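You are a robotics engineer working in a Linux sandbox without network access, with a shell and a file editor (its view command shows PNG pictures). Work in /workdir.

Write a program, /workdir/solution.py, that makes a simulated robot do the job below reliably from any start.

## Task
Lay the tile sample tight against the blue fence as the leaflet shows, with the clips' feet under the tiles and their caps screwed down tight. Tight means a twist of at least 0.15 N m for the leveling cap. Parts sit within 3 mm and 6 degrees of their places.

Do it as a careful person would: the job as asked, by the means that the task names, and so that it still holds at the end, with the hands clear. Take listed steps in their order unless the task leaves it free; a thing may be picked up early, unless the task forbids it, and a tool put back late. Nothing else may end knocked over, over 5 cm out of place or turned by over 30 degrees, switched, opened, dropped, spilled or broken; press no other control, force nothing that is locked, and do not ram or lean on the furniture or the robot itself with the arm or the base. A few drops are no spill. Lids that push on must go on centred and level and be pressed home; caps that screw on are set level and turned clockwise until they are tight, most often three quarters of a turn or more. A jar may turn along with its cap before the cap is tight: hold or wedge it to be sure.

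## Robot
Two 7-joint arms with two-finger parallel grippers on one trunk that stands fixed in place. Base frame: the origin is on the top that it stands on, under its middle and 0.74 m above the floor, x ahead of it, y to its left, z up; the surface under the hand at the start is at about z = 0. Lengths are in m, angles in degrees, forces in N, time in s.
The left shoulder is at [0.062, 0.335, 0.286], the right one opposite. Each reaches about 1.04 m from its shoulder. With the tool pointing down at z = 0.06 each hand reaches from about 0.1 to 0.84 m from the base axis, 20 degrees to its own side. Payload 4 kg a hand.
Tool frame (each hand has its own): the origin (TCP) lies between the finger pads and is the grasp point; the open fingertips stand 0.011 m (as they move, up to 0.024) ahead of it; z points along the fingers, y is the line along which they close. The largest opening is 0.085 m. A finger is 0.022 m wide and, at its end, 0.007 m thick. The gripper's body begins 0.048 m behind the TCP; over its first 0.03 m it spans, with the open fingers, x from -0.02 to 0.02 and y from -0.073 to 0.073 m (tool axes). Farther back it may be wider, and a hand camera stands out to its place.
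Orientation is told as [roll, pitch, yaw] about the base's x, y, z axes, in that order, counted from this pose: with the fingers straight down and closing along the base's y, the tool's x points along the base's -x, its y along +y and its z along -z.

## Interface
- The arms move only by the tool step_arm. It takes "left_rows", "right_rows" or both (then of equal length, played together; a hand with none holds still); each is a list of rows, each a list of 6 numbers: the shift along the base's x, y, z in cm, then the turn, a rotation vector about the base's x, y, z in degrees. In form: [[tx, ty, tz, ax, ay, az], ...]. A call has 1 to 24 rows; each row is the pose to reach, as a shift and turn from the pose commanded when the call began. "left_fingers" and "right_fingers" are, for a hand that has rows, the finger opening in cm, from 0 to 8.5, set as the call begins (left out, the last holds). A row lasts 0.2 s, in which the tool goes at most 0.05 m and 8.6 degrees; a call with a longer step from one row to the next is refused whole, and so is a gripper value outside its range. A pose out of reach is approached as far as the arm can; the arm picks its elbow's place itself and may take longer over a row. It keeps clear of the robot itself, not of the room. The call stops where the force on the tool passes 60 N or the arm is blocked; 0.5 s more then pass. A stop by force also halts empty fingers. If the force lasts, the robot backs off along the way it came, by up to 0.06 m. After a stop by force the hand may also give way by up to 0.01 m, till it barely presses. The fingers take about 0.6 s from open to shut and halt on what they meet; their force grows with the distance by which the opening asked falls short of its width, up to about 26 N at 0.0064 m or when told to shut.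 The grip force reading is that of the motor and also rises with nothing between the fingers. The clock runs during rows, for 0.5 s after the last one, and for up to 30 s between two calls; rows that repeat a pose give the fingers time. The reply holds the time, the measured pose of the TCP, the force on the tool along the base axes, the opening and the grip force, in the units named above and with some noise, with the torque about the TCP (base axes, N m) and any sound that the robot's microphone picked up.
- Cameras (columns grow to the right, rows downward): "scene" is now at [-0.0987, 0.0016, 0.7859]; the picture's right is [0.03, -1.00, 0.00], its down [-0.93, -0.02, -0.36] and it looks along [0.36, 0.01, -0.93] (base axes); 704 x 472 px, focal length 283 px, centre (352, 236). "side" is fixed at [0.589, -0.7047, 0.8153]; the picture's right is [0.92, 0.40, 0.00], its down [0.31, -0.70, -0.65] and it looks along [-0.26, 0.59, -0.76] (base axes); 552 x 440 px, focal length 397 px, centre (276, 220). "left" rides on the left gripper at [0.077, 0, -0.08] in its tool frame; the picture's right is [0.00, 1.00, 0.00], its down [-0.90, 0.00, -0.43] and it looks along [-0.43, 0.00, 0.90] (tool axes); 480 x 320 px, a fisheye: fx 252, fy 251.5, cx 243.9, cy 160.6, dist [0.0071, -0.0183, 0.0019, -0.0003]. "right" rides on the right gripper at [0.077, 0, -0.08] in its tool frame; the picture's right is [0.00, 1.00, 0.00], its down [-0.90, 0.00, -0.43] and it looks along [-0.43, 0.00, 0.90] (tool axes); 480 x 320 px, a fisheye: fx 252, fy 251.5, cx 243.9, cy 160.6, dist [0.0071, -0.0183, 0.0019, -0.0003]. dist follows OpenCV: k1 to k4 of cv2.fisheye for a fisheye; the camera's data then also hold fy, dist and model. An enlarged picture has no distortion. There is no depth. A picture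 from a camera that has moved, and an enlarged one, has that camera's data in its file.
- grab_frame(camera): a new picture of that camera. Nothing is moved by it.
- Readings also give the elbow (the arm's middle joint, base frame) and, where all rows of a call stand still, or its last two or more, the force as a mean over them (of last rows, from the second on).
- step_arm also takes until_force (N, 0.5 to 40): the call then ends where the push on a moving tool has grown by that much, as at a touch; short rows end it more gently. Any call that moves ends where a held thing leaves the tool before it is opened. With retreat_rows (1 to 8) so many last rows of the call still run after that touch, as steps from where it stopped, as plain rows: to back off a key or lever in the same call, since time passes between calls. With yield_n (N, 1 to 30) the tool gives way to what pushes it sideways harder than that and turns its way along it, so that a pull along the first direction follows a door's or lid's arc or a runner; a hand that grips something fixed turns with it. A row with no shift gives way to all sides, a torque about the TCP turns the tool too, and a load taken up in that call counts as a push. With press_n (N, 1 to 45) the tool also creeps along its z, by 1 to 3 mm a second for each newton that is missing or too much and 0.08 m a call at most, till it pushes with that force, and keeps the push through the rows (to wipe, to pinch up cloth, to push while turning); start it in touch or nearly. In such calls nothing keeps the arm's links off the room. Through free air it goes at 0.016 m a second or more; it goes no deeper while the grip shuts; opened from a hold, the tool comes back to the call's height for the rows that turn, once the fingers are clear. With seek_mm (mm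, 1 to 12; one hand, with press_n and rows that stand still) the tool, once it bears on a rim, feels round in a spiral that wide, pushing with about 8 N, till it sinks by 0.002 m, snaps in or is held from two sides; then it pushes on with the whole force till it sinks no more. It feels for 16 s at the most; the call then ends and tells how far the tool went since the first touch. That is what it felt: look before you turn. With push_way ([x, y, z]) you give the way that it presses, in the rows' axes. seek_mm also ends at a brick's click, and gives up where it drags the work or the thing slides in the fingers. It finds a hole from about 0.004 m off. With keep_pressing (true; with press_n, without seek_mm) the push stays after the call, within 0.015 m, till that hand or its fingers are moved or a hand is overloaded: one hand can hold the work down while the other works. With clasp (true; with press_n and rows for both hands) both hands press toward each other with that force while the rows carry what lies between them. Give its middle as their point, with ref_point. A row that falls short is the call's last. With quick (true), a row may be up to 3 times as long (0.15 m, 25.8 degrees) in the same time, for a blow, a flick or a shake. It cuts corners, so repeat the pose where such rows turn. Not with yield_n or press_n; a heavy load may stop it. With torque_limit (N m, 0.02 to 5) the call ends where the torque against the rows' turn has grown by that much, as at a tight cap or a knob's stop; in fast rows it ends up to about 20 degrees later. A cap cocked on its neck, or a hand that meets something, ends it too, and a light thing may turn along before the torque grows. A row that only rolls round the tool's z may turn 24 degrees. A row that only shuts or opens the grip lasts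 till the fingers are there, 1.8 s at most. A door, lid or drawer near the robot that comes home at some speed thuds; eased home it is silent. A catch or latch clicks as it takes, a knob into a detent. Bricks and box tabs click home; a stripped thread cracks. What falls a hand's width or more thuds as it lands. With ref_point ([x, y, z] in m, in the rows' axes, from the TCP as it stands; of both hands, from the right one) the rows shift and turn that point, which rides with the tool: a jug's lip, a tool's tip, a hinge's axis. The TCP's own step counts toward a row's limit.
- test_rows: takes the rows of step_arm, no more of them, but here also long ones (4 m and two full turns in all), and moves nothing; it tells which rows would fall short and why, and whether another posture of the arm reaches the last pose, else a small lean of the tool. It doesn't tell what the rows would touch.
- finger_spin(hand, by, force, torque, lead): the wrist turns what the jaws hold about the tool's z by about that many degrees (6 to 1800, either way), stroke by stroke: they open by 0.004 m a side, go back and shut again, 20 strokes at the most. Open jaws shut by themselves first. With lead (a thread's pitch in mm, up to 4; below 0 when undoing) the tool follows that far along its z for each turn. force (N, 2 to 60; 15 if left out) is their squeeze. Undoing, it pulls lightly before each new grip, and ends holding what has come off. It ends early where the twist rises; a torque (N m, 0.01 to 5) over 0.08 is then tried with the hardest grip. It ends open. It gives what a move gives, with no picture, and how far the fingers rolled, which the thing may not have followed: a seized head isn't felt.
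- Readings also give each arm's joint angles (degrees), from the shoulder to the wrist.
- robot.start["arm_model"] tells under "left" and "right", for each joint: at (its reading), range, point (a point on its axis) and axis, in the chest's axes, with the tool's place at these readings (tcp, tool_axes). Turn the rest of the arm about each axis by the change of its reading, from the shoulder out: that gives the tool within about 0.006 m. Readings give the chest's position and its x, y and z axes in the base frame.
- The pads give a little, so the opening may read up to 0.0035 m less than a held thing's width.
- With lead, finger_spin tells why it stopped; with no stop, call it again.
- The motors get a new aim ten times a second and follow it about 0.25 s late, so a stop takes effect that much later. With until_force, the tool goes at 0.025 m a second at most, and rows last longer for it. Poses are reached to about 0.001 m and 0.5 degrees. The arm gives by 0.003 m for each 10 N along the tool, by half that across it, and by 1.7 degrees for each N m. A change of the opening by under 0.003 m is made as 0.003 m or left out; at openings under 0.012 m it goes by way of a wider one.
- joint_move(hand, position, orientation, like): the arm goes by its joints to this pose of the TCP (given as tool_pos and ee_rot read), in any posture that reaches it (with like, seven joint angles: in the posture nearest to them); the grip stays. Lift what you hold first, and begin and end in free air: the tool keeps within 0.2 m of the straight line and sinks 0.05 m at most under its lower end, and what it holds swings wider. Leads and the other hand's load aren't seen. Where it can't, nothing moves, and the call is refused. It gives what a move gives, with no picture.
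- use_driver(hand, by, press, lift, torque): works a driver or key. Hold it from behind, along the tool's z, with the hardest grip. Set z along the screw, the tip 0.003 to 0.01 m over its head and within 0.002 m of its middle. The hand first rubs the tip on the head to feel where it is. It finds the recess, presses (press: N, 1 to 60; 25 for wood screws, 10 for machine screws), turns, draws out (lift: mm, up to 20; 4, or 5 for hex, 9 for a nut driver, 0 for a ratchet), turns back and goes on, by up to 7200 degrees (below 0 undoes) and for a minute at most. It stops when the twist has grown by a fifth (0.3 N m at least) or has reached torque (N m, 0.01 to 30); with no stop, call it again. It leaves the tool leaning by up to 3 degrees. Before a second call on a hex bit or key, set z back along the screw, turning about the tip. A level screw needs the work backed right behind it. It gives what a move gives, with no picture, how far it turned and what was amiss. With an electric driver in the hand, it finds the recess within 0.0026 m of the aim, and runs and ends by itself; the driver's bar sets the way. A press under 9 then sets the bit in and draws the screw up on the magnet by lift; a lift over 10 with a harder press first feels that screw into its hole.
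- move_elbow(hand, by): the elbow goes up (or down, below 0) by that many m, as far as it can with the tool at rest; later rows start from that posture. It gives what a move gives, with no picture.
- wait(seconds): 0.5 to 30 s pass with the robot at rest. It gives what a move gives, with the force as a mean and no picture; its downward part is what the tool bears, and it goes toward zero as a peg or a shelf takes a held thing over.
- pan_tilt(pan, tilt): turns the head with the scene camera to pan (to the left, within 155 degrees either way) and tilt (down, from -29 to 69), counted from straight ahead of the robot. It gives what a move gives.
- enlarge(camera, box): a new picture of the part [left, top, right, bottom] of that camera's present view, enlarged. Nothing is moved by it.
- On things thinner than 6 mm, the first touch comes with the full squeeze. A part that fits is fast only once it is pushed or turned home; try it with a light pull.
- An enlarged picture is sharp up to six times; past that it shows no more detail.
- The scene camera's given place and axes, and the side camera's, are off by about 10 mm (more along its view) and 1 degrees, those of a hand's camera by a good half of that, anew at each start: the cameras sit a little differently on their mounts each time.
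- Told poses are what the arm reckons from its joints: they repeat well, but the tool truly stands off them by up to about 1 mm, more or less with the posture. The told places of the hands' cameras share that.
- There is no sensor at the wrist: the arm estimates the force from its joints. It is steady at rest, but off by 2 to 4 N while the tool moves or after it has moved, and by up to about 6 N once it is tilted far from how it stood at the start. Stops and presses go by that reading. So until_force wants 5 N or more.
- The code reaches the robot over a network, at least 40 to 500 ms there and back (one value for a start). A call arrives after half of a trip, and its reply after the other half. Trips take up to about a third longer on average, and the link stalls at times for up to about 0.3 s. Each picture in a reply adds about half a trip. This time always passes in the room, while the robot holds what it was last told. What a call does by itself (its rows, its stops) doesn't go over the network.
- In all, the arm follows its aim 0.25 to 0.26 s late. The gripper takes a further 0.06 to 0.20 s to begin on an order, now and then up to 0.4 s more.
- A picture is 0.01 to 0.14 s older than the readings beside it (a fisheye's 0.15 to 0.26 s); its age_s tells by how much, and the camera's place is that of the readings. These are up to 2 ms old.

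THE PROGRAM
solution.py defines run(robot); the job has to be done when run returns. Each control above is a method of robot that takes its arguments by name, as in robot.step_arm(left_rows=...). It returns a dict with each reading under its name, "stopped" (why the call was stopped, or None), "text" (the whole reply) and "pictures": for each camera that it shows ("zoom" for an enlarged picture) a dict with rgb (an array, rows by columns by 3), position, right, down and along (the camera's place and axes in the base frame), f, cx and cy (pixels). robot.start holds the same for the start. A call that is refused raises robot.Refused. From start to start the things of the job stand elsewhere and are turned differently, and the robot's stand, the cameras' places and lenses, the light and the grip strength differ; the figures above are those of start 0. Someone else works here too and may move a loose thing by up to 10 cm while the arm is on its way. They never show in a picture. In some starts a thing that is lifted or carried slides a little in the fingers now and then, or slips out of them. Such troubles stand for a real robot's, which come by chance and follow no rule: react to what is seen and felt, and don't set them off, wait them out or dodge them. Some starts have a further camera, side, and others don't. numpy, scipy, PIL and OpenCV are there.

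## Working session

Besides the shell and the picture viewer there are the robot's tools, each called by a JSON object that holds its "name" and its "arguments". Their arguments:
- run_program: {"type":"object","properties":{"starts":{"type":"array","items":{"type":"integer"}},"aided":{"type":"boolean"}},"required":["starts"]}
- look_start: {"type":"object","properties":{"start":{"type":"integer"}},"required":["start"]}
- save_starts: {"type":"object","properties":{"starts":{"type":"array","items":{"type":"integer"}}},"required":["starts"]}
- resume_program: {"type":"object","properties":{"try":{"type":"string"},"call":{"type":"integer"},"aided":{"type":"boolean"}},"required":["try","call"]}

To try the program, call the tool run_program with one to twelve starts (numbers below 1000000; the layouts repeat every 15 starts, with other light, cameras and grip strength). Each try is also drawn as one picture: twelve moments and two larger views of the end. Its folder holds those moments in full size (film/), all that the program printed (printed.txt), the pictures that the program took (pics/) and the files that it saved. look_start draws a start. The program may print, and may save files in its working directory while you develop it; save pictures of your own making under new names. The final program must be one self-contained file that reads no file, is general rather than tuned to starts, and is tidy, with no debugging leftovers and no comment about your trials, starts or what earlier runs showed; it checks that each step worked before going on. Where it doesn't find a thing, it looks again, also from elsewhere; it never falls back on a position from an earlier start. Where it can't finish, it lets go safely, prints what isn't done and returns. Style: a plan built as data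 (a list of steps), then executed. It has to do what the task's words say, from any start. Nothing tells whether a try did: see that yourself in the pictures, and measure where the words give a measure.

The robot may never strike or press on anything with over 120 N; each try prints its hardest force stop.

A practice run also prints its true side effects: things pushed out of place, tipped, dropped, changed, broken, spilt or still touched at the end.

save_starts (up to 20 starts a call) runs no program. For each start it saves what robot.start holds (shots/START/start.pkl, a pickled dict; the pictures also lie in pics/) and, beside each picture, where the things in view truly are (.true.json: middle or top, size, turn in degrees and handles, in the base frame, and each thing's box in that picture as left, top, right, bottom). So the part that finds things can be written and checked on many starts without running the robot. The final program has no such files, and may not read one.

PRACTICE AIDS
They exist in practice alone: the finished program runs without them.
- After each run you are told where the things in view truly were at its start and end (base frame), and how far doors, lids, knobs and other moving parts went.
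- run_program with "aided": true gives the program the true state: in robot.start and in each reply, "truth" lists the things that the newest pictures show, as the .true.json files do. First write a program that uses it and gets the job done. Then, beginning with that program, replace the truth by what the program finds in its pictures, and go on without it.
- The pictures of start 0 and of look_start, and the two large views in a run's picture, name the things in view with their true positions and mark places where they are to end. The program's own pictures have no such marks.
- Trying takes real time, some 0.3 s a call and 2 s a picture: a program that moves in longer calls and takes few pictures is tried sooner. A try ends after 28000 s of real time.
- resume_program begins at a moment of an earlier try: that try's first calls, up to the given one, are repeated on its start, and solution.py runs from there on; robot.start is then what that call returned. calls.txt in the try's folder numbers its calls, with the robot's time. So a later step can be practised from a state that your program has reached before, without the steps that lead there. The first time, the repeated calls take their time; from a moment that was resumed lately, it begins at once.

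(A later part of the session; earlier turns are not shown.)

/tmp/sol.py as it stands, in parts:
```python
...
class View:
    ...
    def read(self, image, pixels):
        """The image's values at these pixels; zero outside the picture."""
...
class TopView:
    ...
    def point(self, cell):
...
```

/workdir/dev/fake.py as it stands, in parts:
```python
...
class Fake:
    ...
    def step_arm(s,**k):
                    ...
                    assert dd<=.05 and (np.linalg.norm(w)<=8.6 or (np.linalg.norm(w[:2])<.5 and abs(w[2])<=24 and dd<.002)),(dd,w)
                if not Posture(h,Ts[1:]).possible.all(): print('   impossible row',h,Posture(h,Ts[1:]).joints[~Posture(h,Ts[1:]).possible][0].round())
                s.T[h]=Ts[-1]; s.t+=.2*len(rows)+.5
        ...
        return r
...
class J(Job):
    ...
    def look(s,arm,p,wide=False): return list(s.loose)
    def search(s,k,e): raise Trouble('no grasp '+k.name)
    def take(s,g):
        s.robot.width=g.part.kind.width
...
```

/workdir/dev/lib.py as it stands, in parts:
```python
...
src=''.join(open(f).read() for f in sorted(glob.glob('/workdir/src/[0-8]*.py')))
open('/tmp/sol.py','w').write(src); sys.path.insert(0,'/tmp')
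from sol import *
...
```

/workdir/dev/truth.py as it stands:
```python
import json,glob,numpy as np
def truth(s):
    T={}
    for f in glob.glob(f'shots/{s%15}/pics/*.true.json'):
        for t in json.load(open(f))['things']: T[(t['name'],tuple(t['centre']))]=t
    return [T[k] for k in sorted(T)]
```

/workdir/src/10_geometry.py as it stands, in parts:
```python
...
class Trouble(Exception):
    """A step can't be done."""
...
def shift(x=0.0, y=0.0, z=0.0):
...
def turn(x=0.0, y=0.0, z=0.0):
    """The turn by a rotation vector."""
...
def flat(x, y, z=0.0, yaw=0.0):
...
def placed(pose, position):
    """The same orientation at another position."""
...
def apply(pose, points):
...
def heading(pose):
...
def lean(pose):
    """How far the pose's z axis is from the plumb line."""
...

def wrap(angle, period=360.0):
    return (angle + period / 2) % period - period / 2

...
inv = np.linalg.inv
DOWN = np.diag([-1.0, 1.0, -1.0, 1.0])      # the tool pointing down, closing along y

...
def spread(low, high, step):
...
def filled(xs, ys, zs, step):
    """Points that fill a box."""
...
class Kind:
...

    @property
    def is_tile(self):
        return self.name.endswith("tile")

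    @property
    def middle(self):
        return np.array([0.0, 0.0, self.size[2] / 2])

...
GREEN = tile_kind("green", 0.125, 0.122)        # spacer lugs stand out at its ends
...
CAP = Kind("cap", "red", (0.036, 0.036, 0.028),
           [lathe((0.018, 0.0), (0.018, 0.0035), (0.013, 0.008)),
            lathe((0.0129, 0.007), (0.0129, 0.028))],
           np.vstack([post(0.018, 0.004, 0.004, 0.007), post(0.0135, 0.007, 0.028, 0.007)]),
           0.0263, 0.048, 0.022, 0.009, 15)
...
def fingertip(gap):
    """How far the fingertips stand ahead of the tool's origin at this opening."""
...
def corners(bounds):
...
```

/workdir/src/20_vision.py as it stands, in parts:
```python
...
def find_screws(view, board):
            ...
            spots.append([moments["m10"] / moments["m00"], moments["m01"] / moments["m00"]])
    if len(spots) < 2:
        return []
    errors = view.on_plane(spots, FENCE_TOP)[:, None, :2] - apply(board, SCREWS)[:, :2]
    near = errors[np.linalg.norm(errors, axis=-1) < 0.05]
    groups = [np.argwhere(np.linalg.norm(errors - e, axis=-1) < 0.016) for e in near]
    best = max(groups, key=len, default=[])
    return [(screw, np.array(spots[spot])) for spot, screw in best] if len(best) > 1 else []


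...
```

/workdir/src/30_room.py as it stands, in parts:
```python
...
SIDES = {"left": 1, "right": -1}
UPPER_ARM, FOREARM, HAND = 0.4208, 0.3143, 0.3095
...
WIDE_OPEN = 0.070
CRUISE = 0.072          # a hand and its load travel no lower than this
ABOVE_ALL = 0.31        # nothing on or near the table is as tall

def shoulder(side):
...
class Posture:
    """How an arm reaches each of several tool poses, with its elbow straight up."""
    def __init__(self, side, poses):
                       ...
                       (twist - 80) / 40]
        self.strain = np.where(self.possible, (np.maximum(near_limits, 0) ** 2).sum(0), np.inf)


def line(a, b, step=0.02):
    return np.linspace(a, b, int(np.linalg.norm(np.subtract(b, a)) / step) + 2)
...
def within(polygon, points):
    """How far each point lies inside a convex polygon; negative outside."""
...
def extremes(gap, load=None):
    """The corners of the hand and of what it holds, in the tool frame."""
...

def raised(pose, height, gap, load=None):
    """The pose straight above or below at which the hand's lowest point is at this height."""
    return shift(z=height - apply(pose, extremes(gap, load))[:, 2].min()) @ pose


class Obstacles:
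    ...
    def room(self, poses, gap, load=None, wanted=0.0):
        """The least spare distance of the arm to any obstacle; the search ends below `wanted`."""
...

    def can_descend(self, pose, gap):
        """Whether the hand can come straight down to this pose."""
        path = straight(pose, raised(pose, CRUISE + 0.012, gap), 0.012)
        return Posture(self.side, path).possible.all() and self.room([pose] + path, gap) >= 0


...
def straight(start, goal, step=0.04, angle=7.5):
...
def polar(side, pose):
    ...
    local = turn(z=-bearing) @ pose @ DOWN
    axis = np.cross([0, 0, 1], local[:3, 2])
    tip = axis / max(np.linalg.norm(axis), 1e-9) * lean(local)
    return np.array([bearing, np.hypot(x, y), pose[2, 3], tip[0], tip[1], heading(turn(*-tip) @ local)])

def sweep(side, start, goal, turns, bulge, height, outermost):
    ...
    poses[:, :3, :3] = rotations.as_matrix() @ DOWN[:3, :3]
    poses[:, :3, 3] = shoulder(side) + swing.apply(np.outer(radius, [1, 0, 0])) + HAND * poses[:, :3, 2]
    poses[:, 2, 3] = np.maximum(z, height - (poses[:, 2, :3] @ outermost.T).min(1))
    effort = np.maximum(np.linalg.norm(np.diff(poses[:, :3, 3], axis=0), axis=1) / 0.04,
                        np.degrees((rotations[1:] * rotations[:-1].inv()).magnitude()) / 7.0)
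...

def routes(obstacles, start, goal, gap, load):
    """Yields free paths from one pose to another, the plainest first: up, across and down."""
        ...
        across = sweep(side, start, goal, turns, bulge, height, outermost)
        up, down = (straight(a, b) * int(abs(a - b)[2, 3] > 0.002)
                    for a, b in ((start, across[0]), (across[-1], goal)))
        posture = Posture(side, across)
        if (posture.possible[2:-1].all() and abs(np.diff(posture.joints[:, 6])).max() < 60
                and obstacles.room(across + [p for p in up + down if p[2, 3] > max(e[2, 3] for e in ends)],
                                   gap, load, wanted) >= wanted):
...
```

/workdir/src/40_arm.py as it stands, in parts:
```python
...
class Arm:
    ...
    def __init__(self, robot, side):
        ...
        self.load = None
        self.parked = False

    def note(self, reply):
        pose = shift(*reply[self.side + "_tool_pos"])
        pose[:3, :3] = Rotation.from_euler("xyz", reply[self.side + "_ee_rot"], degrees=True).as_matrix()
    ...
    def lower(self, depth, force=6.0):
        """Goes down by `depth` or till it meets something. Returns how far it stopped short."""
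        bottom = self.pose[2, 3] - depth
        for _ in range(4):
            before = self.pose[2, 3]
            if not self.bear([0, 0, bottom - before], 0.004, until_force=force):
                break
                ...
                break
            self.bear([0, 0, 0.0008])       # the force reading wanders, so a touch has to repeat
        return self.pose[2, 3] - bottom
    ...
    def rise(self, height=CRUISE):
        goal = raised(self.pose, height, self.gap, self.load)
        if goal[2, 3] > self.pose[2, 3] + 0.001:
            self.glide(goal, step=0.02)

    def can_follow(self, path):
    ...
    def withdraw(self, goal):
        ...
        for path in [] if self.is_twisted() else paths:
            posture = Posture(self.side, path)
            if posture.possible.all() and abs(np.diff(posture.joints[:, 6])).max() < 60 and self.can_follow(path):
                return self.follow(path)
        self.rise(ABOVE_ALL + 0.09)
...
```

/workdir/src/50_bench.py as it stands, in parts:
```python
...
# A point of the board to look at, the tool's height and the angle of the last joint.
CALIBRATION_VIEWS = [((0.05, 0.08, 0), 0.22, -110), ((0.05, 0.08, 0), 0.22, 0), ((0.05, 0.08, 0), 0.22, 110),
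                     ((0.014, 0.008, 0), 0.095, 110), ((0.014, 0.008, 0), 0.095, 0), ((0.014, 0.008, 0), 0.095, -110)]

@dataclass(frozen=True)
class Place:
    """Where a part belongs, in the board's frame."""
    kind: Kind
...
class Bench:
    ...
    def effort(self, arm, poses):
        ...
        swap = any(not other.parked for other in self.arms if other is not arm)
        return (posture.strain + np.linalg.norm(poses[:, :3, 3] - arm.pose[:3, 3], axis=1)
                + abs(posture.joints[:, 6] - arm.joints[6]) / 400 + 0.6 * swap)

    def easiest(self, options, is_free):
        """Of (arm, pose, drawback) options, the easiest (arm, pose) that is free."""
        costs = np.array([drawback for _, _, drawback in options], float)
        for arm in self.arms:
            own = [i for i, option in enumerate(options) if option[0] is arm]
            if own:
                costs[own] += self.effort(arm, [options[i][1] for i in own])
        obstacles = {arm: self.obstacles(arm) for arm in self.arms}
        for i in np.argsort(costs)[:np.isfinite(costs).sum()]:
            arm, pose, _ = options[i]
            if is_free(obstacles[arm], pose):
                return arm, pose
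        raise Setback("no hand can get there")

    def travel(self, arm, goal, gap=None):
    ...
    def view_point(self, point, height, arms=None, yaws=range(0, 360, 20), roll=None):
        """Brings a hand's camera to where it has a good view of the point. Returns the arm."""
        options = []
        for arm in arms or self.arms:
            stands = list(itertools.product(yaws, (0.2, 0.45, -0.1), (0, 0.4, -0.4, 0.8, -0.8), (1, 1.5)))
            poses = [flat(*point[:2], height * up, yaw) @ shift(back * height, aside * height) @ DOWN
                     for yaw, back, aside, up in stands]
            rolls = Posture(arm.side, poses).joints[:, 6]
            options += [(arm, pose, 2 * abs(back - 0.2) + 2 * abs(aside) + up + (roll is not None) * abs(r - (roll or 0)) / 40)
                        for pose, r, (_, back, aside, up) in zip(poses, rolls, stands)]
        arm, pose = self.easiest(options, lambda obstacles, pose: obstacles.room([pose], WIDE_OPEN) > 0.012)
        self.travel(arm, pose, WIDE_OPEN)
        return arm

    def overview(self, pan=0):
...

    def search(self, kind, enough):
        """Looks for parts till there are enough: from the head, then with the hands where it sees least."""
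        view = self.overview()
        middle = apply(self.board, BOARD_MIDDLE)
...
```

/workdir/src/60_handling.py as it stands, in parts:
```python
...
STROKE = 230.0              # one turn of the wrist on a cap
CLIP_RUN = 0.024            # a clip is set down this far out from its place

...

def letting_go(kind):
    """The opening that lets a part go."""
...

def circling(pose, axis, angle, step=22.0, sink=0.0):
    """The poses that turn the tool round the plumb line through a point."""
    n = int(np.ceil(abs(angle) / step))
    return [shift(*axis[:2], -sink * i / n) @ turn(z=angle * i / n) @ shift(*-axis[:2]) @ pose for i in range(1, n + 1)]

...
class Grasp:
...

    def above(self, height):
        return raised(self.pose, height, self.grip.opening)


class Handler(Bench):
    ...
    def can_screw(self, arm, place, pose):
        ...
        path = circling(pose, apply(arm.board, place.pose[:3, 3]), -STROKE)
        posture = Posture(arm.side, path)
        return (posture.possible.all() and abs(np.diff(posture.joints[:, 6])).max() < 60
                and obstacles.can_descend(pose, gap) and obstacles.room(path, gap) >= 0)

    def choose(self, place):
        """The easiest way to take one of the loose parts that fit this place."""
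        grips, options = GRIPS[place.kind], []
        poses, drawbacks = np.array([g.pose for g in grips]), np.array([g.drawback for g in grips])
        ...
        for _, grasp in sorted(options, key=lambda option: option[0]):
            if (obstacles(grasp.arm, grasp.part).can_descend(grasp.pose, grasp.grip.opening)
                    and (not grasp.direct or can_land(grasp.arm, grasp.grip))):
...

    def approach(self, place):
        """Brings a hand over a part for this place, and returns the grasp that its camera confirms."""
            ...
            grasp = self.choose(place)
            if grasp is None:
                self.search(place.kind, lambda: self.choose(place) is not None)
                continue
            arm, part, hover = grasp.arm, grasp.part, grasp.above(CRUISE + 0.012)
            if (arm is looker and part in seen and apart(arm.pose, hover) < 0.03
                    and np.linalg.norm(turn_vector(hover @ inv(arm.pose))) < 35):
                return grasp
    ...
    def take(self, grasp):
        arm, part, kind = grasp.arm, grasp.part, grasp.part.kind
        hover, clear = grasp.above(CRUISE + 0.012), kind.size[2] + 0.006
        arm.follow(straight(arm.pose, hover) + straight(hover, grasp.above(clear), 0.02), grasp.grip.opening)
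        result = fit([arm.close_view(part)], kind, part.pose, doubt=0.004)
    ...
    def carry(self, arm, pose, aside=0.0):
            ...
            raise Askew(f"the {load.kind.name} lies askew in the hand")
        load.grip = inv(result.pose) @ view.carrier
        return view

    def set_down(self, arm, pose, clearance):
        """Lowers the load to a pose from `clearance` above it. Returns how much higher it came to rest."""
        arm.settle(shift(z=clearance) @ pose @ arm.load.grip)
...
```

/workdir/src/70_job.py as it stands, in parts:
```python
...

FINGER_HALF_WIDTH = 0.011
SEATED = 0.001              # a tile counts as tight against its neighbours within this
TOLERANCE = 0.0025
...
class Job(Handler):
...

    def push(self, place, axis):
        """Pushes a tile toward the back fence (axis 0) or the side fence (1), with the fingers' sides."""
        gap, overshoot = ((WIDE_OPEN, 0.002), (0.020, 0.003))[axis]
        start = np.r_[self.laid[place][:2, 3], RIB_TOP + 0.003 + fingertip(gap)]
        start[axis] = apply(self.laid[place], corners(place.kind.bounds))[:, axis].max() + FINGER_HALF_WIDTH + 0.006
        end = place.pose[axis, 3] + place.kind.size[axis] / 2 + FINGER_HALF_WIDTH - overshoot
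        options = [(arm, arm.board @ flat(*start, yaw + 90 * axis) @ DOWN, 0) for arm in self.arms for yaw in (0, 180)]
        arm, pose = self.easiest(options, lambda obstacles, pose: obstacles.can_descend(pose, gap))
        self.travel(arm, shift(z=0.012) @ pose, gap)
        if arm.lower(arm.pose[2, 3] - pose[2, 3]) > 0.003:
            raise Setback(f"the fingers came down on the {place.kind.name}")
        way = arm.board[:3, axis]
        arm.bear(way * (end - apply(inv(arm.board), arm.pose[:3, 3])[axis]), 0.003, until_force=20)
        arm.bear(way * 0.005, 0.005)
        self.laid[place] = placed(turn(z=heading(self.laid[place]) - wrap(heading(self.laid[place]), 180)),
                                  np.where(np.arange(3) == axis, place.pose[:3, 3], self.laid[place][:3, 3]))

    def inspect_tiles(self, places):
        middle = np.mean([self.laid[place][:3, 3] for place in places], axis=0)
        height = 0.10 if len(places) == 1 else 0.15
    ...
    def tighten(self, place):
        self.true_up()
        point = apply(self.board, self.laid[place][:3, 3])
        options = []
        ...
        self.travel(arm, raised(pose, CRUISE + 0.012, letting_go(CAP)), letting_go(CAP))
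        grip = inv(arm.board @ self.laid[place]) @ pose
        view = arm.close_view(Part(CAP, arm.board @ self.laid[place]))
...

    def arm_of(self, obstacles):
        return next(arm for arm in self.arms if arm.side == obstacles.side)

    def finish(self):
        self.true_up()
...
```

```bash
cd /workdir && python3 - <<'EOF'
p='/workdir/src/60_handling.py'; s=open(p).read()
s=s.replace('''def circling(pose, axis, angle, step=22.0, sink=0.0):
    """The poses that turn the tool round the plumb line through a point."""
    n = int(np.ceil(abs(angle) / step))
''','''def circling(pose, axis, angle, step=22.0, sink=0.0):
    """The poses that turn the tool round the plumb line through a point."""
    n = int(np.ceil(abs(angle) / (step if lean(pose) < 1.0 else min(step, 8.0))))
''')
s=s.replace('''        load.grip = inv(result.pose) @ view.carrier
        return view
''','''        load.grip = inv(result.pose) @ view.carrier
        if load.kind is CAP and lean(load.grip) < 2.5:
            load.grip = turn(*-tipping(load.grip @ DOWN)) @ load.grip
        return view
''')
open(p,'w').write(s)
p='/workdir/src/10_geometry.py'; s=open(p).read()
s=s.replace('''def wrap(''','''def tipping(pose):
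    """The level rotation vector that tips the plumb line onto the pose's z axis."""
    axis = np.cross([0, 0, 1], pose[:3, 2])
    return axis / max(np.linalg.norm(axis), 1e-9) * lean(pose)


def wrap(''')
open(p,'w').write(s)
p='/workdir/src/30_room.py'; s=open(p).read()
s=s.replace('''    axis = np.cross([0, 0, 1], local[:3, 2])
    tip = axis / max(np.linalg.norm(axis), 1e-9) * lean(local)
''','''    tip = tipping(local)
''')
open(p,'w').write(s)
p='/workdir/src/50_bench.py'; s=open(p).read()
s=s.replace('''        return (posture.strain + np.linalg.norm(poses[:, :3, 3] - arm.pose[:3, 3], axis=1)
                + abs(posture.joints[:, 6] - arm.joints[6]) / 400 + 0.6 * swap)''','''        across = np.maximum(0, -SIDES[arm.side] * poses[:, 1, 3] - 0.08)
        return (posture.strain + np.linalg.norm(poses[:, :3, 3] - arm.pose[:3, 3], axis=1)
                + abs(posture.joints[:, 6] - arm.joints[6]) / 400 + 0.5 * swap + 5 * across)''')
open(p,'w').write(s)
EOF
(python3 dev/fake.py "range(0,8)" > /tmp/a.txt 2>&1 & python3 dev/fake.py "range(8,15)" > /tmp/b.txt 2>&1; wait); cat /tmp/a.txt /tmp/b.txt
```

```text
   impossible row right [ 11.   2.   0.  99.  -0.  80. 169.]
0 0 Rgr Rgr Rcl Rcl Lcr Lcl Lcl Lgr Lgr-24 Rca Rca Rca Lca | sim 828 calls 439 jm 1 cpu 8
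FAIL slide a clip under the cream tile Trouble('no grasp clip')
1 7 Lgr Lgr-12 Lcl Lcl Lcr Lcl-12 | sim 302 calls 170 jm 0 cpu 5
   impossible row right [  57.   63.    0.    0.    0.  117. -117.]
   impossible row right [  52.   66.    0.    0.    0.  114. -112.]
   impossible row left [ 4. 70.  0. 10. -0. 99. 81.]
FAIL lay a green tile in the last row Trouble('no grasp green tile')
2 5 Lgr Lgr Lcl Lcl Lcr Lcl-24 Rcl Lgr | sim 404 calls 221 jm 0 cpu 5
FAIL lay a green tile in the last row Setback('no hand can get there')
3 4 Rgr Rgr-12 Rcl Rcl-12 Lcr Rcl-12 Rcl-24 Rgr-12 Lgr-24 | sim 431 calls 235 jm 0 cpu 3
   impossible row right [  -2.   13.    0.   92.   -0.   75. -178.]
   impossible row right [  -2.   12.    0.   86.   -0.   81. -178.]
4 0 Rgr Lgr Rcl Rcl-12 Lcr Lcl Rcl-24 Rgr Lgr-24 Rca Rca Rca Lca-12 | sim 892 calls 456 jm 1 cpu 8
5 0 Rgr Rgr Rcl12 Rcl Lcr Lcl Lcl-12 Lgr-12 Lgr-24 Lca Rca Rca Rca-12 | sim 878 calls 452 jm 0 cpu 10
   impossible row right [  52.   66.    0.    0.    0.  114. -112.]
   impossible row right [  62.   73.    0.    0.   10.  114. -123.]
6 0 Lgr Lgr Lcl Lcl Lcr Lcl-12 Rcl-12 Lgr Lgr-12 Rca Rca Rca12 Lca-12 | sim 901 calls 460 jm 0 cpu 12
7 0 Lgr Lgr Lcl Lcl Lcr Lcl-12 Lcl Lgr-12 Lgr-24 Lca Lca Rca Rca-12 | sim 862 calls 450 jm 0 cpu 9
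   impossible row left [ -11.   22.    0.   78.    0.   79. -169.]
   impossible row left [ -11.   22.    0.   74.    0.   85. -169.]
8 0 Lgr Lgr-12 Lcl Lcl Lcr Lcl-12 Lcl-12 Lgr-24 Lgr-24 Lca Lca Rca Rca | sim 825 calls 442 jm 1 cpu 8
9 0 Rgr Lgr-12 Lcl Lcl Lcr Lcl-12 Lcl-12 Rgr Lgr-34* Lgr Lca Rca Rca Rca | sim 859 calls 456 jm 0 cpu 9
   impossible row right [  52.   63.    0.   13.   -0.  104. -112.]
FAIL slide a clip under the cream tile Trouble('no grasp clip')
10 7 Lgr Lgr Lcl Lcl Lcr Rcl | sim 308 calls 173 jm 0 cpu 7
   impossible row right [  9.  15.   0.  86.   0.  79. 171.]
   impossible row right [  9.  15.   0.  84.   0.  82. 171.]
11 0 Rgr Lgr Lcl Lcl Lcr Rcl Rcl-12 Rgr Lgr-24 Lca Rca Rca Rca | sim 841 calls 443 jm 1 cpu 7
12 0 Rgr Lgr-12 Lcl Lcl Lcr Lcl-12 Rcl-24 Rgr Lgr-24 Lca Rca Rca Rca-12 | sim 868 calls 450 jm 0 cpu 8
   impossible row right [  52.   66.    0.    0.    0.  114. -112.]
   impossible row right [  58.   61.    0.   10.   -0.  109. -108.]
13 0 Lgr Lgr Lcl Lcl Lcr Lcl-12 Rcl Lgr Lgr Rca Rca Rca Lca | sim 816 calls 441 jm 0 cpu 10
14 0 Lgr Lgr-12 Lcl Lcl Lcr Lcl-12 Lcl Lgr-24 Rgr34* Rgr Rca Rca Rca Rca | sim 812 calls 448 jm 0 cpu 11
```

```bash
cd /workdir && cat > dev/t.py <<'EOF'
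from lib import *
BOARDS=pickle.load(open('dev/boards.pkl','rb'))
for s in range(15):
    d=pickle.load(open(f'shots/{s}/start.pkl','rb'))
    print(s,[(d[h+'_tool_pos'],np.round(d[h+'_joint angles']).astype(int).tolist()) for h in SIDES])
for s in (1,2,3,10):
    print(s,[(t['name'][-9:],t['centre'][:2],t['yaw']) for t in truth(s) if 'cap' not in t['name']])
EOF
python3 dev/t.py
```

```text
0 [([0.5425, 0.0308, 0.2902], [22, 39, -22, 56, 14, 87, 140]), ([0.3743, -0.2671, 0.3232], [120, -32, 74, 103, 31, 87, 129])]
1 [([0.4157, 0.4696, 0.337], [8, 11, 36, 91, -6, 81, -151]), ([0.3765, 0.0086, 0.2852], [46, 22, 0, 83, 0, 75, 133])]
2 [([0.4184, 0.4671, 0.2932], [18, 14, 49, 97, -11, 74, -146]), ([0.3744, -0.0451, 0.2877], [35, 18, -10, 90, 3, 73, 135])]
3 [([0.5429, -0.024, 0.3511], [34, 44, -7, 32, 5, 103, 142]), ([0.2067, -0.7812, 0.299], [-59, 24, 20, 79, -8, 79, -101])]
4 [([0.3672, 0.0817, 0.3294], [24, 13, -18, 88, 4, 79, 137]), ([0.461, -0.3462, 0.2848], [46, 23, 68, 96, -22, 76, -153])]
5 [([0.4271, 0.1702, 0.2853], [-7, 19, -41, 93, 13, 73, 144]), ([0.419, -0.1904, 0.3234], [-16, 16, -48, 90, 12, 79, 146])]
6 [([0.3752, 0.4672, 0.3208], [-3, 5, 23, 99, -2, 76, -154]), ([0.3765, 0.0205, 0.2851], [48, 23, 0, 81, 0, 76, 132])]
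7 [([0.5015, 0.5472, 0.3048], [-1, 29, 43, 75, -19, 84, -138]), ([0.3758, -0.0188, 0.3436], [44, 18, -1, 78, 0, 84, 135])]
8 [([0.5197, 0.4181, 0.2964], [26, 31, 63, 82, -28, 84, -144]), ([0.4593, -0.0222, 0.243], [31, 30, -11, 79, 6, 72, 138])]
9 [([0.4228, 0.1805, 0.2775], [-5, 17, -35, 96, 10, 71, 148]), ([0.4242, -0.1786, 0.2854], [-12, 19, -46, 94, 14, 73, 143])]
10 [([0.3909, 0.4907, 0.31], [16, 11, 50, 98, -8, 76, -144]), ([0.3741, 0.0377, 0.2818], [49, 25, 0, 79, 0, 76, 131])]
11 [([0.4399, 0.1338, 0.3229], [6, 19, -30, 84, 9, 80, 144]), ([0.473, -0.2681, 0.3089], [-37, 35, -79, 86, 35, 87, 138])]
12 [([0.4273, 0.1698, 0.3077], [-5, 17, -37, 90, 10, 76, 146]), ([0.436, -0.1462, 0.2589], [-2, 22, -40, 94, 15, 70, 139])]
13 [([0.4166, 0.469, 0.2903], [18, 14, 50, 98, -11, 73, -145]), ([0.3702, 0.0653, 0.34], [52, 26, 0, 66, 0, 88, 128])]
14 [([0.4901, 0.4868, 0.2508], [11, 28, 48, 89, -21, 73, -140]), ([0.376, -0.0066, 0.2764], [45, 21, -1, 86, 1, 73, 134])]
1 [('ling clip', [0.079, -0.011], -159.0), ('ling clip', [0.151, -0.266], -96.0), ('ling clip', [0.179, -0.042], 144.0), ('ling clip', [0.269, -0.192], 0.0), ('loor tile', [0.417, 0.481], -94.0), ('loor tile', [0.161, 0.369], -107.0), ('loor tile', [0.168, 0.567], -8.0), ('loor tile', [0.287, 0.42], -143.0), ('loor tile', [0.331, 0.593], -83.0), ('e leaflet', [0.588, 0.123], -84.0)]
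2 [('ling clip', [0.053, -0.131], -76.0), ('ling clip', [0.103, -0.029], 123.0), ('ling clip', [0.14, 0.218], -94.0), ('ling clip', [0.169, 0.012], -14.0), ('loor tile', [0.764, 0.276], 95.0), ('loor tile', [0.457, 0.493], 106.0), ('loor tile', [0.577, 0.4], -144.0), ('loor tile', [0.612, 0.577], -66.0), ('loor tile', [0.825, 0.489], 122.0), ('e leaflet', [0.568, -0.004], -140.0)]
3 [('ling clip', [0.111, -0.615], -162.0), ('ling clip', [0.173, -0.45], -94.0), ('ling clip', [0.191, -0.545], -35.0), ('ling clip', [0.342, -0.75], 63.0), ('loor tile', [0.42, 0.069], -92.0), ('loor tile', [0.049, 0.174], -135.0), ('loor tile', [0.13, -0.006], 152.0), ('loor tile', [0.198, 0.134], -84.0), ('loor tile', [0.305, -0.021], -86.0), ('e leaflet', [0.59, -0.281], -96.0)]
10 [('ling clip', [0.037, -0.118], 42.0), ('ling clip', [0.084, 0.044], 36.0), ('ling clip', [0.104, 0.15], -67.0), ('ling clip', [0.171, 0.064], -161.0), ('loor tile', [0.667, 0.311], 49.0), ('loor tile', [0.359, 0.449], -170.0), ('loor tile', [0.511, 0.395], 50.0), ('loor tile', [0.529, 0.578], 101.0), ('loor tile', [0.665, 0.477], -101.0), ('e leaflet', [0.575, -0.061], -145.0)]
```

```bash
cd /workdir && python3 - <<'EOF'
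def sub(p,*pairs):
    s=open(p).read()
    for a,b in pairs:
        assert s.count(a)==1,(p,a,s.count(a))
        s=s.replace(a,b)
    open(p,'w').write(s)
sub('src/10_geometry.py',('''DOWN = np.diag''','''UP = np.array([0.0, 0.0, 1.0])
DOWN = np.diag'''))
sub('src/30_room.py',('''def raised(pose, height, gap, load=None):
    """The pose straight above or below at which the hand's lowest point is at this height."""
    return shift(z=height - apply(pose, extremes(gap, load))[:, 2].min()) @ pose
''','''def raised(pose, height, gap, load=None, way=UP):
    """The pose, shifted along `way` till the hand's lowest point is at this height."""
    return shift(*way / way[2] * (height - apply(pose, extremes(gap, load))[:, 2].min())) @ pose
'''),
('''    def can_descend(self, pose, gap):
        """Whether the hand can come straight down to this pose."""
        path = straight(pose, raised(pose, CRUISE + 0.012, gap), 0.012)
        return Posture(self.side, path).possible.all() and self.room([pose] + path, gap) >= 0
''','''    def can_descend(self, pose, gap, way=UP):
        """Whether the hand can come down to this pose, and leave it, along `way`."""
        path = [pose] + straight(pose, raised(pose, HOVER, gap, way=way), 0.012)
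        return Posture(self.side, path).possible.all() and self.room(path, gap) >= 0
'''),
('''ABOVE_ALL = 0.31 ''','''HOVER = CRUISE + 0.012  # from here a hand looks at a part before taking it
ABOVE_ALL = 0.31 '''),
('''        posture = Posture(side, across)
        if (posture.possible[2:-1].all() and abs(np.diff(posture.joints[:, 6])).max() < 60
                and obstacles.room(''','''        if (Posture(side, (up + across + down)[min(2, len(across) - 2):]).is_smooth()
                and obstacles.room('''),
('''def line(a, b''','''    def is_smooth(self):
        """Whether the arm can go through the poses one after the other."""
        return self.possible.all() and abs(np.diff(self.joints[:, 6])).max(initial=0) < 60


def line(a, b'''),
('''.sum(0), np.inf)


    def is_smooth''','''.sum(0), np.inf)

    def is_smooth'''))
sub('src/40_arm.py',('''        self.parked = False

    def note''','''        self.parked = False
        self.way_out = UP                       # how the hand leaves the spot where it is

    def note'''),
('''        """Goes down by `depth` or till it meets something. Returns how far it stopped short."""
        bottom = self.pose[2, 3] - depth
''','''        """Sinks by `depth`, against its way out, or till it meets something. Returns how far it stopped short."""
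        bottom, way = self.pose[2, 3] - depth, self.way_out / self.way_out[2]
'''),
("self.bear([0, 0, bottom - before], 0.004,","self.bear(way * (bottom - before), 0.004,"),
("self.bear([0, 0, 0.0008])  ","self.bear(way * 0.0008)  "),
('''        goal = raised(self.pose, height, self.gap, self.load)
        if goal[2, 3] > self.pose[2, 3] + 0.001:
            self.glide(goal, step=0.02)
''','''        goal = raised(self.pose, height, self.gap, self.load, self.way_out)
        if goal[2, 3] > self.pose[2, 3] + 0.001:
            self.glide(goal, step=0.02)
        self.way_out = UP
'''),
('''            posture = Posture(self.side, path)
            if posture.possible.all() and abs(np.diff(posture.joints[:, 6])).max() < 60 and self.can_follow(path):
''','''            posture = Posture(self.side, path[min(4, len(path) - 1):])
            if posture.is_smooth() and abs(posture.joints[0, 6] - self.joints[6]) < 100 and self.can_follow(path):
'''))
sub('src/50_bench.py',('''    def easiest(self, options, is_free):
        """Of (arm, pose, drawback) options, the easiest (arm, pose) that is free."""
        costs = np.array([drawback for _, _, drawback in options], float)
        for arm in self.arms:
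            own = [i for i, option in enumerate(options) if option[0] is arm]
            if own:
                costs[own] += self.effort(arm, [options[i][1] for i in own])
        obstacles = {arm: self.obstacles(arm) for arm in self.arms}
        for i in np.argsort(costs)[:np.isfinite(costs).sum()]:
            arm, pose, _ = options[i]
            if is_free(obstacles[arm], pose):
                return arm, pose
        raise Setback("no hand can get there")
''','''    def by_ease(self, options):
        """Sorts (drawback, arm, pose, ...) options, drops those out of reach, and leaves off the drawback."""
        costs = np.array([option[0] for option in options], float)
        for arm in self.arms:
            own = [i for i, option in enumerate(options) if option[1] is arm]
            if own:
                costs[own] += self.effort(arm, [options[i][2] for i in own])
        return [options[i][1:] for i in np.argsort(costs)[:np.isfinite(costs).sum()]]
'''),
('''            options += [(arm, pose, 2 * abs(back - 0.2) + 2 * abs(aside) + up + (roll is not None) * abs(r - (roll or 0)) / 40)
                        for pose, r, (_, back, aside, up) in zip(poses, rolls, stands)]
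        arm, pose = self.easiest(options, lambda obstacles, pose: obstacles.room([pose], WIDE_OPEN) > 0.012)
        self.travel(arm, pose, WIDE_OPEN)
        return arm
''','''            options += [(2 * abs(back - 0.2) + 2 * abs(aside) + up + (0 if roll is None else abs(r - roll) / 40), arm, pose)
                        for pose, r, (_, back, aside, up) in zip(poses, rolls, stands)]
        obstacles = functools.cache(self.obstacles)
        for arm, pose in self.by_ease(options):
            if obstacles(arm).room([pose], WIDE_OPEN) > 0.012:
                self.travel(arm, pose, WIDE_OPEN)
                return arm
        raise Setback("no hand can look there")
'''))
sub('src/60_handling.py',('''    def above(self, height):
        return raised(self.pose, height, self.grip.opening)
''','''    @property
    def way_out(self):
        return -self.pose[:3, 2]

    def above(self, height):
        return raised(self.pose, height, self.grip.opening, way=self.way_out)
'''),
('''        posture = Posture(arm.side, path)
        return (posture.possible.all() and abs(np.diff(posture.joints[:, 6])).max() < 60
                and obstacles.can_descend(pose, gap) and obstacles.room(path, gap) >= 0)
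''','''        return Posture(arm.side, path).is_smooth() and obstacles.can_descend(pose, gap) and obstacles.room(path, gap) >= 0
'''),
('''    def choose(self, place):
        """The easiest way to take one of the loose parts that fit this place."""
''','''    def choose(self, place):
        """The easiest way to take one of the loose parts that fit this place, or None."""
'''),
("can_descend(grasp.pose, grasp.grip.opening)","can_descend(grasp.pose, grasp.grip.opening, grasp.way_out)"),
('''            if grasp is None:
                self.search(place.kind, lambda: self.choose(place) is not None)
                continue
            arm, part, hover = grasp.arm, grasp.part, grasp.above(CRUISE + 0.012)
''','''            if grasp is None:
                if not any(self.rake(part) for part in list(self.loose) if part.kind is place.kind):
                    self.search(place.kind)
                continue
            arm, part, hover = grasp.arm, grasp.part, grasp.above(HOVER)
'''),
('''        hover, clear = grasp.above(CRUISE + 0.012), kind.size[2] + 0.006
''','''        hover, clear = grasp.above(HOVER), kind.size[2] + 0.006
        arm.way_out = grasp.way_out
'''),
('''    def approach(self, place):''','''    def shove(self, arm, pose, gap, way, distance):
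        """Comes down beside a tile, pushes it along `way` with the fingers' sides, and backs off."""
        self.travel(arm, shift(z=0.012) @ pose, gap)
        if arm.lower(arm.pose[2, 3] - pose[2, 3]) > 0.003:
            raise Setback("the fingers came down on a tile")
        arm.bear(way * (distance - way @ (arm.pose - pose)[:3, 3]), 0.004, until_force=20)
        arm.bear(way * -0.005, 0.005)

    def rakes(self, part):
        """Yields the free ways to push a loose tile to where a hand can take it."""
        kind, options = part.kind, []
        for yaw, distance in itertools.product((0, 90, 180, 270), (0.04, 0.08, 0.12)):
            edge = part.pose @ turn(z=yaw) @ shift(kind.size[yaw // 90 % 2] / 2 + STAND_OFF)
            gap, way = PUSHING_GAPS[yaw // 90 % 2], -edge[:3, 0]
            ends = shift(*way * distance) @ part.pose @ np.array([g.pose for g in GRIPS[kind] if g.drawback < 0.01])
            after = min(Posture(arm.side, ends).strain.min() for arm in self.arms)
            options += [(after + 3 * distance + drawback, arm, edge @ pose, gap, way, distance, ends)
                        for arm in self.arms for pose, drawback in pushing_poses(gap)]
        obstacles = functools.cache(lambda arm: self.obstacles(arm, [part]))
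        for arm, pose, gap, way, distance, ends in self.by_ease(options):
            path = straight(pose, shift(*way * (distance + STAND_OFF)) @ pose, 0.015)
            swept = np.vstack([part.cloud + way * d for d in spread(0.01, distance, 0.01)])
            if (obstacles(arm).tree.query(swept)[0].min() > 0.008 and within(self.outline_of_table(), swept).min() > 0
                    and not any(on_board(self.board, point) for point in swept[::5])
                    and obstacles(arm).can_descend(pose, gap) and Posture(arm.side, path).is_smooth()
                    and obstacles(arm).room(path, gap) >= 0
                    and any(obstacles(other).can_descend(end, kind.opening) for other in self.arms for end in ends)):
                yield arm, pose, gap, way, distance

    def rake(self, part):
        """Pushes a tile that no hand can take to where one can. False if there is no way to."""
        for confirmed in (False, True):
            arm, pose, gap, way, distance = next(self.rakes(part), [None] * 5) if part.kind.is_tile else [None] * 5
            if arm is None:
                return confirmed
            if not confirmed:
                self.travel(arm, raised(pose, HOVER + 0.02, gap, way=-pose[:3, 2]), gap)
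                if part not in self.look(arm, part.middle, wide=True):
                    self.loose = [other for other in self.loose if other is not part]
                    return True
        self.shove(arm, pose, gap, way, distance + STAND_OFF)
        part.pose = shift(*way * distance) @ part.pose
        arm.rise()
        return True

    def approach(self, place):'''),
('''def letting_go(kind):''','''def pushing_poses(gap):
    """Tool poses that touch a tile's edge with the fingers' sides, each with its drawback.

    Their frame lies under the middle of that edge, with x pointing away from the tile."""
    tip = fingertip(gap)
    for yaw, tilt in itertools.product((0, 180), (0, 12, -12, 24, -24, 34, -34)):
        pose = turn(z=yaw) @ turn(y=tilt) @ DOWN
        pad = apply(pose, filled((-0.011, 0.011), (0, 0), (tip - 0.037, tip), 0.001))
        z = 0.003 - pad[:, 2].min()
        yield shift(-pad[pad[:, 2] + z <= GREEN.size[2], 0].min(), 0, z) @ pose, (tilt / 20) ** 2 + abs(tilt) / 30


def letting_go(kind):'''),
('''CLIP_RUN = 0.024 ''','''STAND_OFF = 0.006           # fingers that are to push a tile come down this far from it
PUSHING_GAPS = (WIDE_OPEN, 0.020)       # for a tile's long side and for its end
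CLIP_RUN = 0.024 '''))
s=open('src/70_job.py').read()
old=s[s.index("    def push(self"):s.index("    def inspect_tiles")]
new='''    def push(self, place, axis):
        """Pushes a laid tile toward the back fence (axis 0) or the side fence (axis 1)."""
        now, gap = self.laid[place], PUSHING_GAPS[axis]
        edge = now[:3, 3].copy()
        edge[axis] = apply(now, corners(place.kind.bounds))[:, axis].max() + STAND_OFF
        distance = edge[axis] - place.pose[axis, 3] - place.kind.size[axis] / 2 + OVERSHOOT[axis]
        options = [(drawback, arm, arm.board @ flat(*edge, 90 * axis) @ pose)
                   for arm in self.arms for pose, drawback in pushing_poses(gap)]
        obstacles = functools.cache(lambda arm: self.obstacles(arm, [place]))
        for arm, pose in self.by_ease(options):
            way = -arm.board[:3, axis]
            if all(obstacles(arm).can_descend(shift(*way * d) @ pose, gap) for d in (0, distance - OVERSHOOT[axis])):
                self.shove(arm, pose, gap, way, distance)
                self.laid[place] = placed(turn(z=heading(now) - wrap(heading(now), 180)),
                                          np.where(np.arange(3) == axis, place.pose[:3, 3], now[:3, 3]))
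                return
        raise Setback(f"no hand can push the {place.kind.name}")

'''
s=s.replace(old,new).replace("FINGER_HALF_WIDTH = 0.011\n","OVERSHOOT = (0.002, 0.003)  # how far a push aims past a tile's place, along x and y\n")
old=s[s.index("        point = apply(self.board, self.laid[place][:3, 3])"):s.index("        grip = inv(arm.board @ self.laid[place]) @ pose")]
new='''        options = []
        for arm in self.arms:
            poses = [arm.board @ self.laid[place] @ grip_pose(CAP, yaw, 0) for yaw in range(0, 360, 10)]
            options += [(strain, arm, pose) for pose, strain in zip(poses, stroke_strain(arm.side, poses))]
        arm, pose = next((o for o in self.by_ease(options) if self.can_screw(o[0], place, o[1])), (None, None))
        if arm is None:
            raise Trouble("no hand can turn the cap")
        self.travel(arm, raised(pose, HOVER, letting_go(CAP)), letting_go(CAP))
'''
s=s.replace(old,new)
old=s[s.index("    def arm_of"):s.index("    def finish")]
s=s.replace(old,"")
open('src/70_job.py','w').write(s)
sub('src/50_bench.py',('''    def search(self, kind, enough):
        """Looks for parts till there are enough: from the head, then with the hands where it sees least."""
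''','''    def search(self, kind):
        """Looks for one more part of this kind: from the head, then with the hands where it sees least."""
        known = list(self.loose)

        def enough():
            return any(part.kind is kind and part not in known for part in self.loose)

'''))
EOF
sed -i 's/def search(s,k,e)/def search(s,k)/' dev/fake.py
python3 - <<'EOF'
s=open('/workdir/dev/fake.py').read()
s=s.replace("    def take(s,g):","    def shove(s,arm,pose,gap,way,d):\n        if lean(pose)>1 or d>.045 and pose[2,3]<.03: s.notes.append(f'[{arm.side[0]}push{lean(pose):.0f},{d:.3f}]')\n        super().shove(arm,pose,gap,way,d)\n    def take(s,g):")
open('/workdir/dev/fake.py','w').write(s)
EOF
(python3 dev/fake.py "range(0,8)" > /tmp/a.txt 2>&1 & python3 dev/fake.py "range(8,15)" > /tmp/b.txt 2>&1; wait); cat /tmp/a.txt /tmp/b.txt
```

```text
   impossible row right [ 11.   2.   0. 102.  -0.  76. 169.]
0 0 Rgr Rgr Rcl Rcl Lcr Lcl Lcl Lgr Lgr-24 Rca Rca Rca Lca | sim 818 calls 439 jm 0 cpu 9
1 0 Lgr Lgr-12 Lcl Lcl Lcr [lpush12,0.031] Lcl-12 Lcl-44* Lcl Lgr-12 Lgr-34* Lgr Lca Lca Rca Rca | sim 857 calls 468 jm 0 cpu 12
FAIL look over the table Setback('the right hand has no free way')
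2 0  | sim 45 calls 21 jm 0 cpu 1
3 0 Rgr Rgr-12 [rpush12,0.024] Rcl Rcl-12 Lcr Rcl-12 Rcl-24 Rgr-12 Rgr* Lgr [lpush12,0.044] [lpush12,0.013] Rca Rca Rca Rca* Lca | sim 917 calls 483 jm 0 cpu 10
   impossible row right [  -2.   13.    0.   92.   -0.   75. -178.]
   impossible row right [  -2.   13.    0.   89.   -0.   78. -178.]
4 0 Rgr Lgr Rcl Rcl-12 Lcr Lcl Rcl-24 Rgr Lgr-24 Rca Rca Rca Lca-12 | sim 874 calls 455 jm 0 cpu 8
5 0 Rgr Rgr Rcl12 Rcl Lcr Lcl Lcl-12 Lgr-12 [lpush12,0.044] Lgr-24 Lca Rca Rca Rca-12 | sim 850 calls 445 jm 0 cpu 7
   impossible row right [  52.   67.    0.    0.    0.  113. -112.]
   impossible row right [  52.   63.    0.    0.    0.  117. -112.]
6 0 Lgr Lgr Lcl Lcl Lcr Lcl-12 Rcl-12 Lgr Lgr-12 [lpush12,0.044] Lca Lca Lca Lca-12 | sim 842 calls 444 jm 0 cpu 9
7 0 Lgr Lgr Lcl Lcl Lcr [lpush12,0.031] Lcl-12 Lcl Lgr-12 Lgr-24 Lca Lca Rca Rca-12 | sim 858 calls 450 jm 0 cpu 9
   impossible row left [ -11.   22.    0.   78.    0.   79. -169.]
   impossible row left [ -11.   22.    0.   76.   -0.   82. -169.]
8 0 Lgr Lgr-12 Lcl Lcl Lcr [lpush12,0.031] Lcl-12 Lcl-12 Lgr-24 Lgr-24 Lca Lca Rca Rca | sim 809 calls 442 jm 0 cpu 7
9 0 Rgr Lgr-12 Lcl Lcl Lcr Lcl-12 Lcl-12 Rgr Lgr-34* Lgr Lca Rca Rca Rca | sim 855 calls 456 jm 0 cpu 8
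   impossible row right [  52.   64.    0.    9.   -0.  107. -112.]
   impossible row right [  52.   63.    0.    0.   -0.  117. -112.]
   impossible row right [ 66.  56.   0.  34.  10. 112.  26.]
   impossible row right [ 66.  62.   0.   0.  15. 139.  33.]
10 0 Lgr Lgr Lcl Lcl Lcr Rcl Rcl-24 Lgr Lgr [lpush12,0.044] Lca Lca Lca Lca-24* Lca | sim 826 calls 451 jm 1 cpu 11
   impossible row right [  9.  15.   0.  86.   0.  79. 171.]
   impossible row right [  9.  15.   0.  86.   0.  79. 171.]
11 0 Rgr Lgr Lcl Lcl Lcr Rcl Rcl-12 Rgr Lgr-24 Lca Rca Rca Rca | sim 830 calls 443 jm 0 cpu 7
12 0 Rgr Lgr-12 Lcl Lcl Lcr Lcl-12 Rcl-24 Rgr Lgr-24 Lca Rca Rca Rca-12 | sim 864 calls 450 jm 0 cpu 9
   impossible row right [  52.   67.    0.    0.    0.  113. -112.]
   impossible row right [  52.   63.    0.    0.    0.  117. -112.]
13 0 Lgr Lgr Lcl Lcl Lcr Lcl-12 Rcl Lgr Lgr [lpush12,0.044] Lca Lca Lca-12 Lca | sim 844 calls 444 jm 0 cpu 9
14 0 Lgr Lgr-12 Lcl Lcl Lcr [lpush12,0.031] Lcl-12 Lcl Lgr-24 Rgr34* Rgr Rca Rca Rca Rca | sim 827 calls 452 jm 0 cpu 10
```

```bash
cd /workdir && cat > dev/sub.py <<'EOF'
def sub(p,*pairs):
    p='/workdir/'+p
    s=open(p).read()
    for a,b in pairs:
        assert s.count(a)==1,(p,a,s.count(a))
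        s=s.replace(a,b)
    open(p,'w').write(s)
def between(p,a,b,new):
    p='/workdir/'+p
    s=open(p).read(); assert s.count(a)==1,(a,s.count(a)); i=s.index(a); j=s.index(b,i) if b else len(s)
    open(p,'w').write(s[:i]+new+s[j:])
EOF
python3 - <<'EOF'
import sys; sys.path.insert(0,'/workdir/dev')
from sub import *
sub('src/30_room.py',('''    poses[:, :3, 3] = shoulder(side) + swing.apply(np.outer(radius, [1, 0, 0])) + HAND * poses[:, :3, 2]
    poses[:, 2, 3] = np.maximum(z, height - (poses[:, 2, :3] @ outermost.T).min(1))
''','''    z = np.maximum(z, height - (poses[:, 2, :3] @ outermost.T).min(1))
    stretch = max(0.70, *(np.linalg.norm(apply(pose, [0, 0, -HAND]) - shoulder(side)) for pose in (start, goal)))
    radius = np.minimum(radius, np.sqrt(stretch ** 2 - (z - HAND * poses[:, 2, 2] - shoulder(side)[2]) ** 2))
    poses[:, :3, 3] = shoulder(side) + swing.apply(np.outer(radius, [1, 0, 0])) + HAND * poses[:, :3, 2]
    poses[:, 2, 3] = z
'''))
between('src/30_room.py','''        up, down = (straight(a, b)''',None,'''        free = legs(ends[0], across[0]) + across[1:] + legs(across[-1], ends[1])
        up, down = legs(start, ends[0]), legs(ends[1], goal)
        if (Posture(side, (up + free + down)[min(2, len(free) - 1):]).is_smooth()
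                and obstacles.room(free, gap, load, wanted) >= wanted):
            yield up + free + down
''')
sub('src/30_room.py',('''def routes(''','''def legs(start, goal):
    """A straight stretch of a path with a pause at either end, so that no corner is cut."""
    return [start, *straight(start, goal), goal] if np.linalg.norm((goal - start)[:3, 3]) > 0.002 else []


def routes('''))
sub('src/20_vision.py',('''    if len(spots) < 2:
        return []
''','''    if not spots:
        return []
'''),('''    near = errors[np.linalg.norm(errors, axis=-1) < 0.05]
''','''    near = errors[np.linalg.norm(errors, axis=-1) < (0.05 if len(spots) > 1 else 0.012)]
'''),('''    return [(screw, np.array(spots[spot])) for spot, screw in best] if len(best) > 1 else []
''','''    return [(screw, np.array(spots[spot])) for spot, screw in best] if len(best) >= min(2, len(spots)) else []
'''))
between('src/50_bench.py','CALIBRATION_VIEWS = ','\n\n@dataclass','''CALIBRATION_VIEWS = [*(((0.05, 0.08, 0), 0.22, roll) for roll in (-110, 0, 110)),
                     ((-0.01, 0.245, 0), 0.095, 110), ((0.014, 0.008, 0), 0.095, 110),
                     ((0.014, 0.008, 0), 0.095, -50), ((0.1775, -0.01, 0), 0.095, -110)]
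''')
sub('src/50_bench.py',("abs(r - roll) / 40","abs(r - roll) / 60"))
EOF
(python3 dev/fake.py "[2,6]" > /tmp/a.txt 2>&1 & python3 dev/fake.py "[10,13,0]" > /tmp/b.txt 2>&1; wait); cat /tmp/a.txt /tmp/b.txt
```

```text
Traceback (most recent call last):
  File "/workdir/dev/fake.py", line 3, in <module>
    KN={'short green floor tile':GREEN,'long cream floor tile':CREAM,'leveling clip':CLIP,'leveling cap':CAP}
                                 ^^^^^
NameError: name 'GREEN' is not defined
   impossible row right [ 66.  56.   0.  34.  10. 112.  26.]
   impossible row right [ 66.  62.   0.   0.  15. 139.  33.]
10 0 Lgr Lgr Lcl Lcl Lcr Rcl Rcl-24 Lgr Lgr [lpush12,0.044] Lca Lca Lca Lca-24* Lca | sim 831 calls 454 jm 1 cpu 11
13 0 Lgr Lgr Lcl Lcl Lcr Lcl-12 Rcl Lgr Lgr [lpush12,0.044] Lca Lca Lca-12 Lca | sim 846 calls 446 jm 0 cpu 7
   impossible row right [ 11.   2.   0. 102.  -0.  76. 169.]
0 0 Rgr Rgr Rcl Rcl Lcr Lcl Lcl Lgr Lgr-24 Rca Rca Rca Lca | sim 824 calls 443 jm 0 cpu 9
```

```bash
cd /workdir && python3 - <<'EOF'
import sys; sys.path.insert(0,'/workdir/dev')
from sub import *
sub('dev/lib.py',("open('/tmp/sol.py','w').write(src); sys.path.insert(0,'/tmp')","import os,tempfile; _d=tempfile.mkdtemp(); open(_d+'/sol.py','w').write(src); sys.path.insert(0,_d)"))
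sub('dev/fake.py',("print('   impossible row',h,","print('   impossible row',[f.name for f in traceback.extract_stack()][2:-2],h,"))
EOF
(python3 dev/fake.py "[2,6]" > /tmp/a.txt 2>&1 & python3 dev/fake.py "[10]" > /tmp/b.txt 2>&1; wait); cat /tmp/a.txt /tmp/b.txt
```

```text
FAIL lay the cream tile Setback('the left hand has no free way')
2 8 Lgr Lgr Lcl Lcl Lcr | sim 247 calls 137 jm 0 cpu 3
6 0 Lgr Lgr Lcl Lcl Lcr Lcl-12 Rcl-12 Lgr Lgr-12 [lpush12,0.044] Lca Lca Lca Lca-12 | sim 844 calls 446 jm 0 cpu 8
   impossible row ['fetch', 'approach', 'travel', 'park', 'withdraw', 'rise', 'glide', 'follow'] right [ 66.  56.   0.  34.  10. 112.  26.]
   impossible row ['fetch', 'approach', 'travel', 'park', 'withdraw', 'rise', 'glide', 'follow'] right [ 66.  62.   0.   0.  15. 139.  33.]
10 0 Lgr Lgr Lcl Lcl Lcr Rcl Rcl-24 Lgr Lgr [lpush12,0.044] Lca Lca Lca Lca-24* Lca | sim 831 calls 454 jm 1 cpu 11
```

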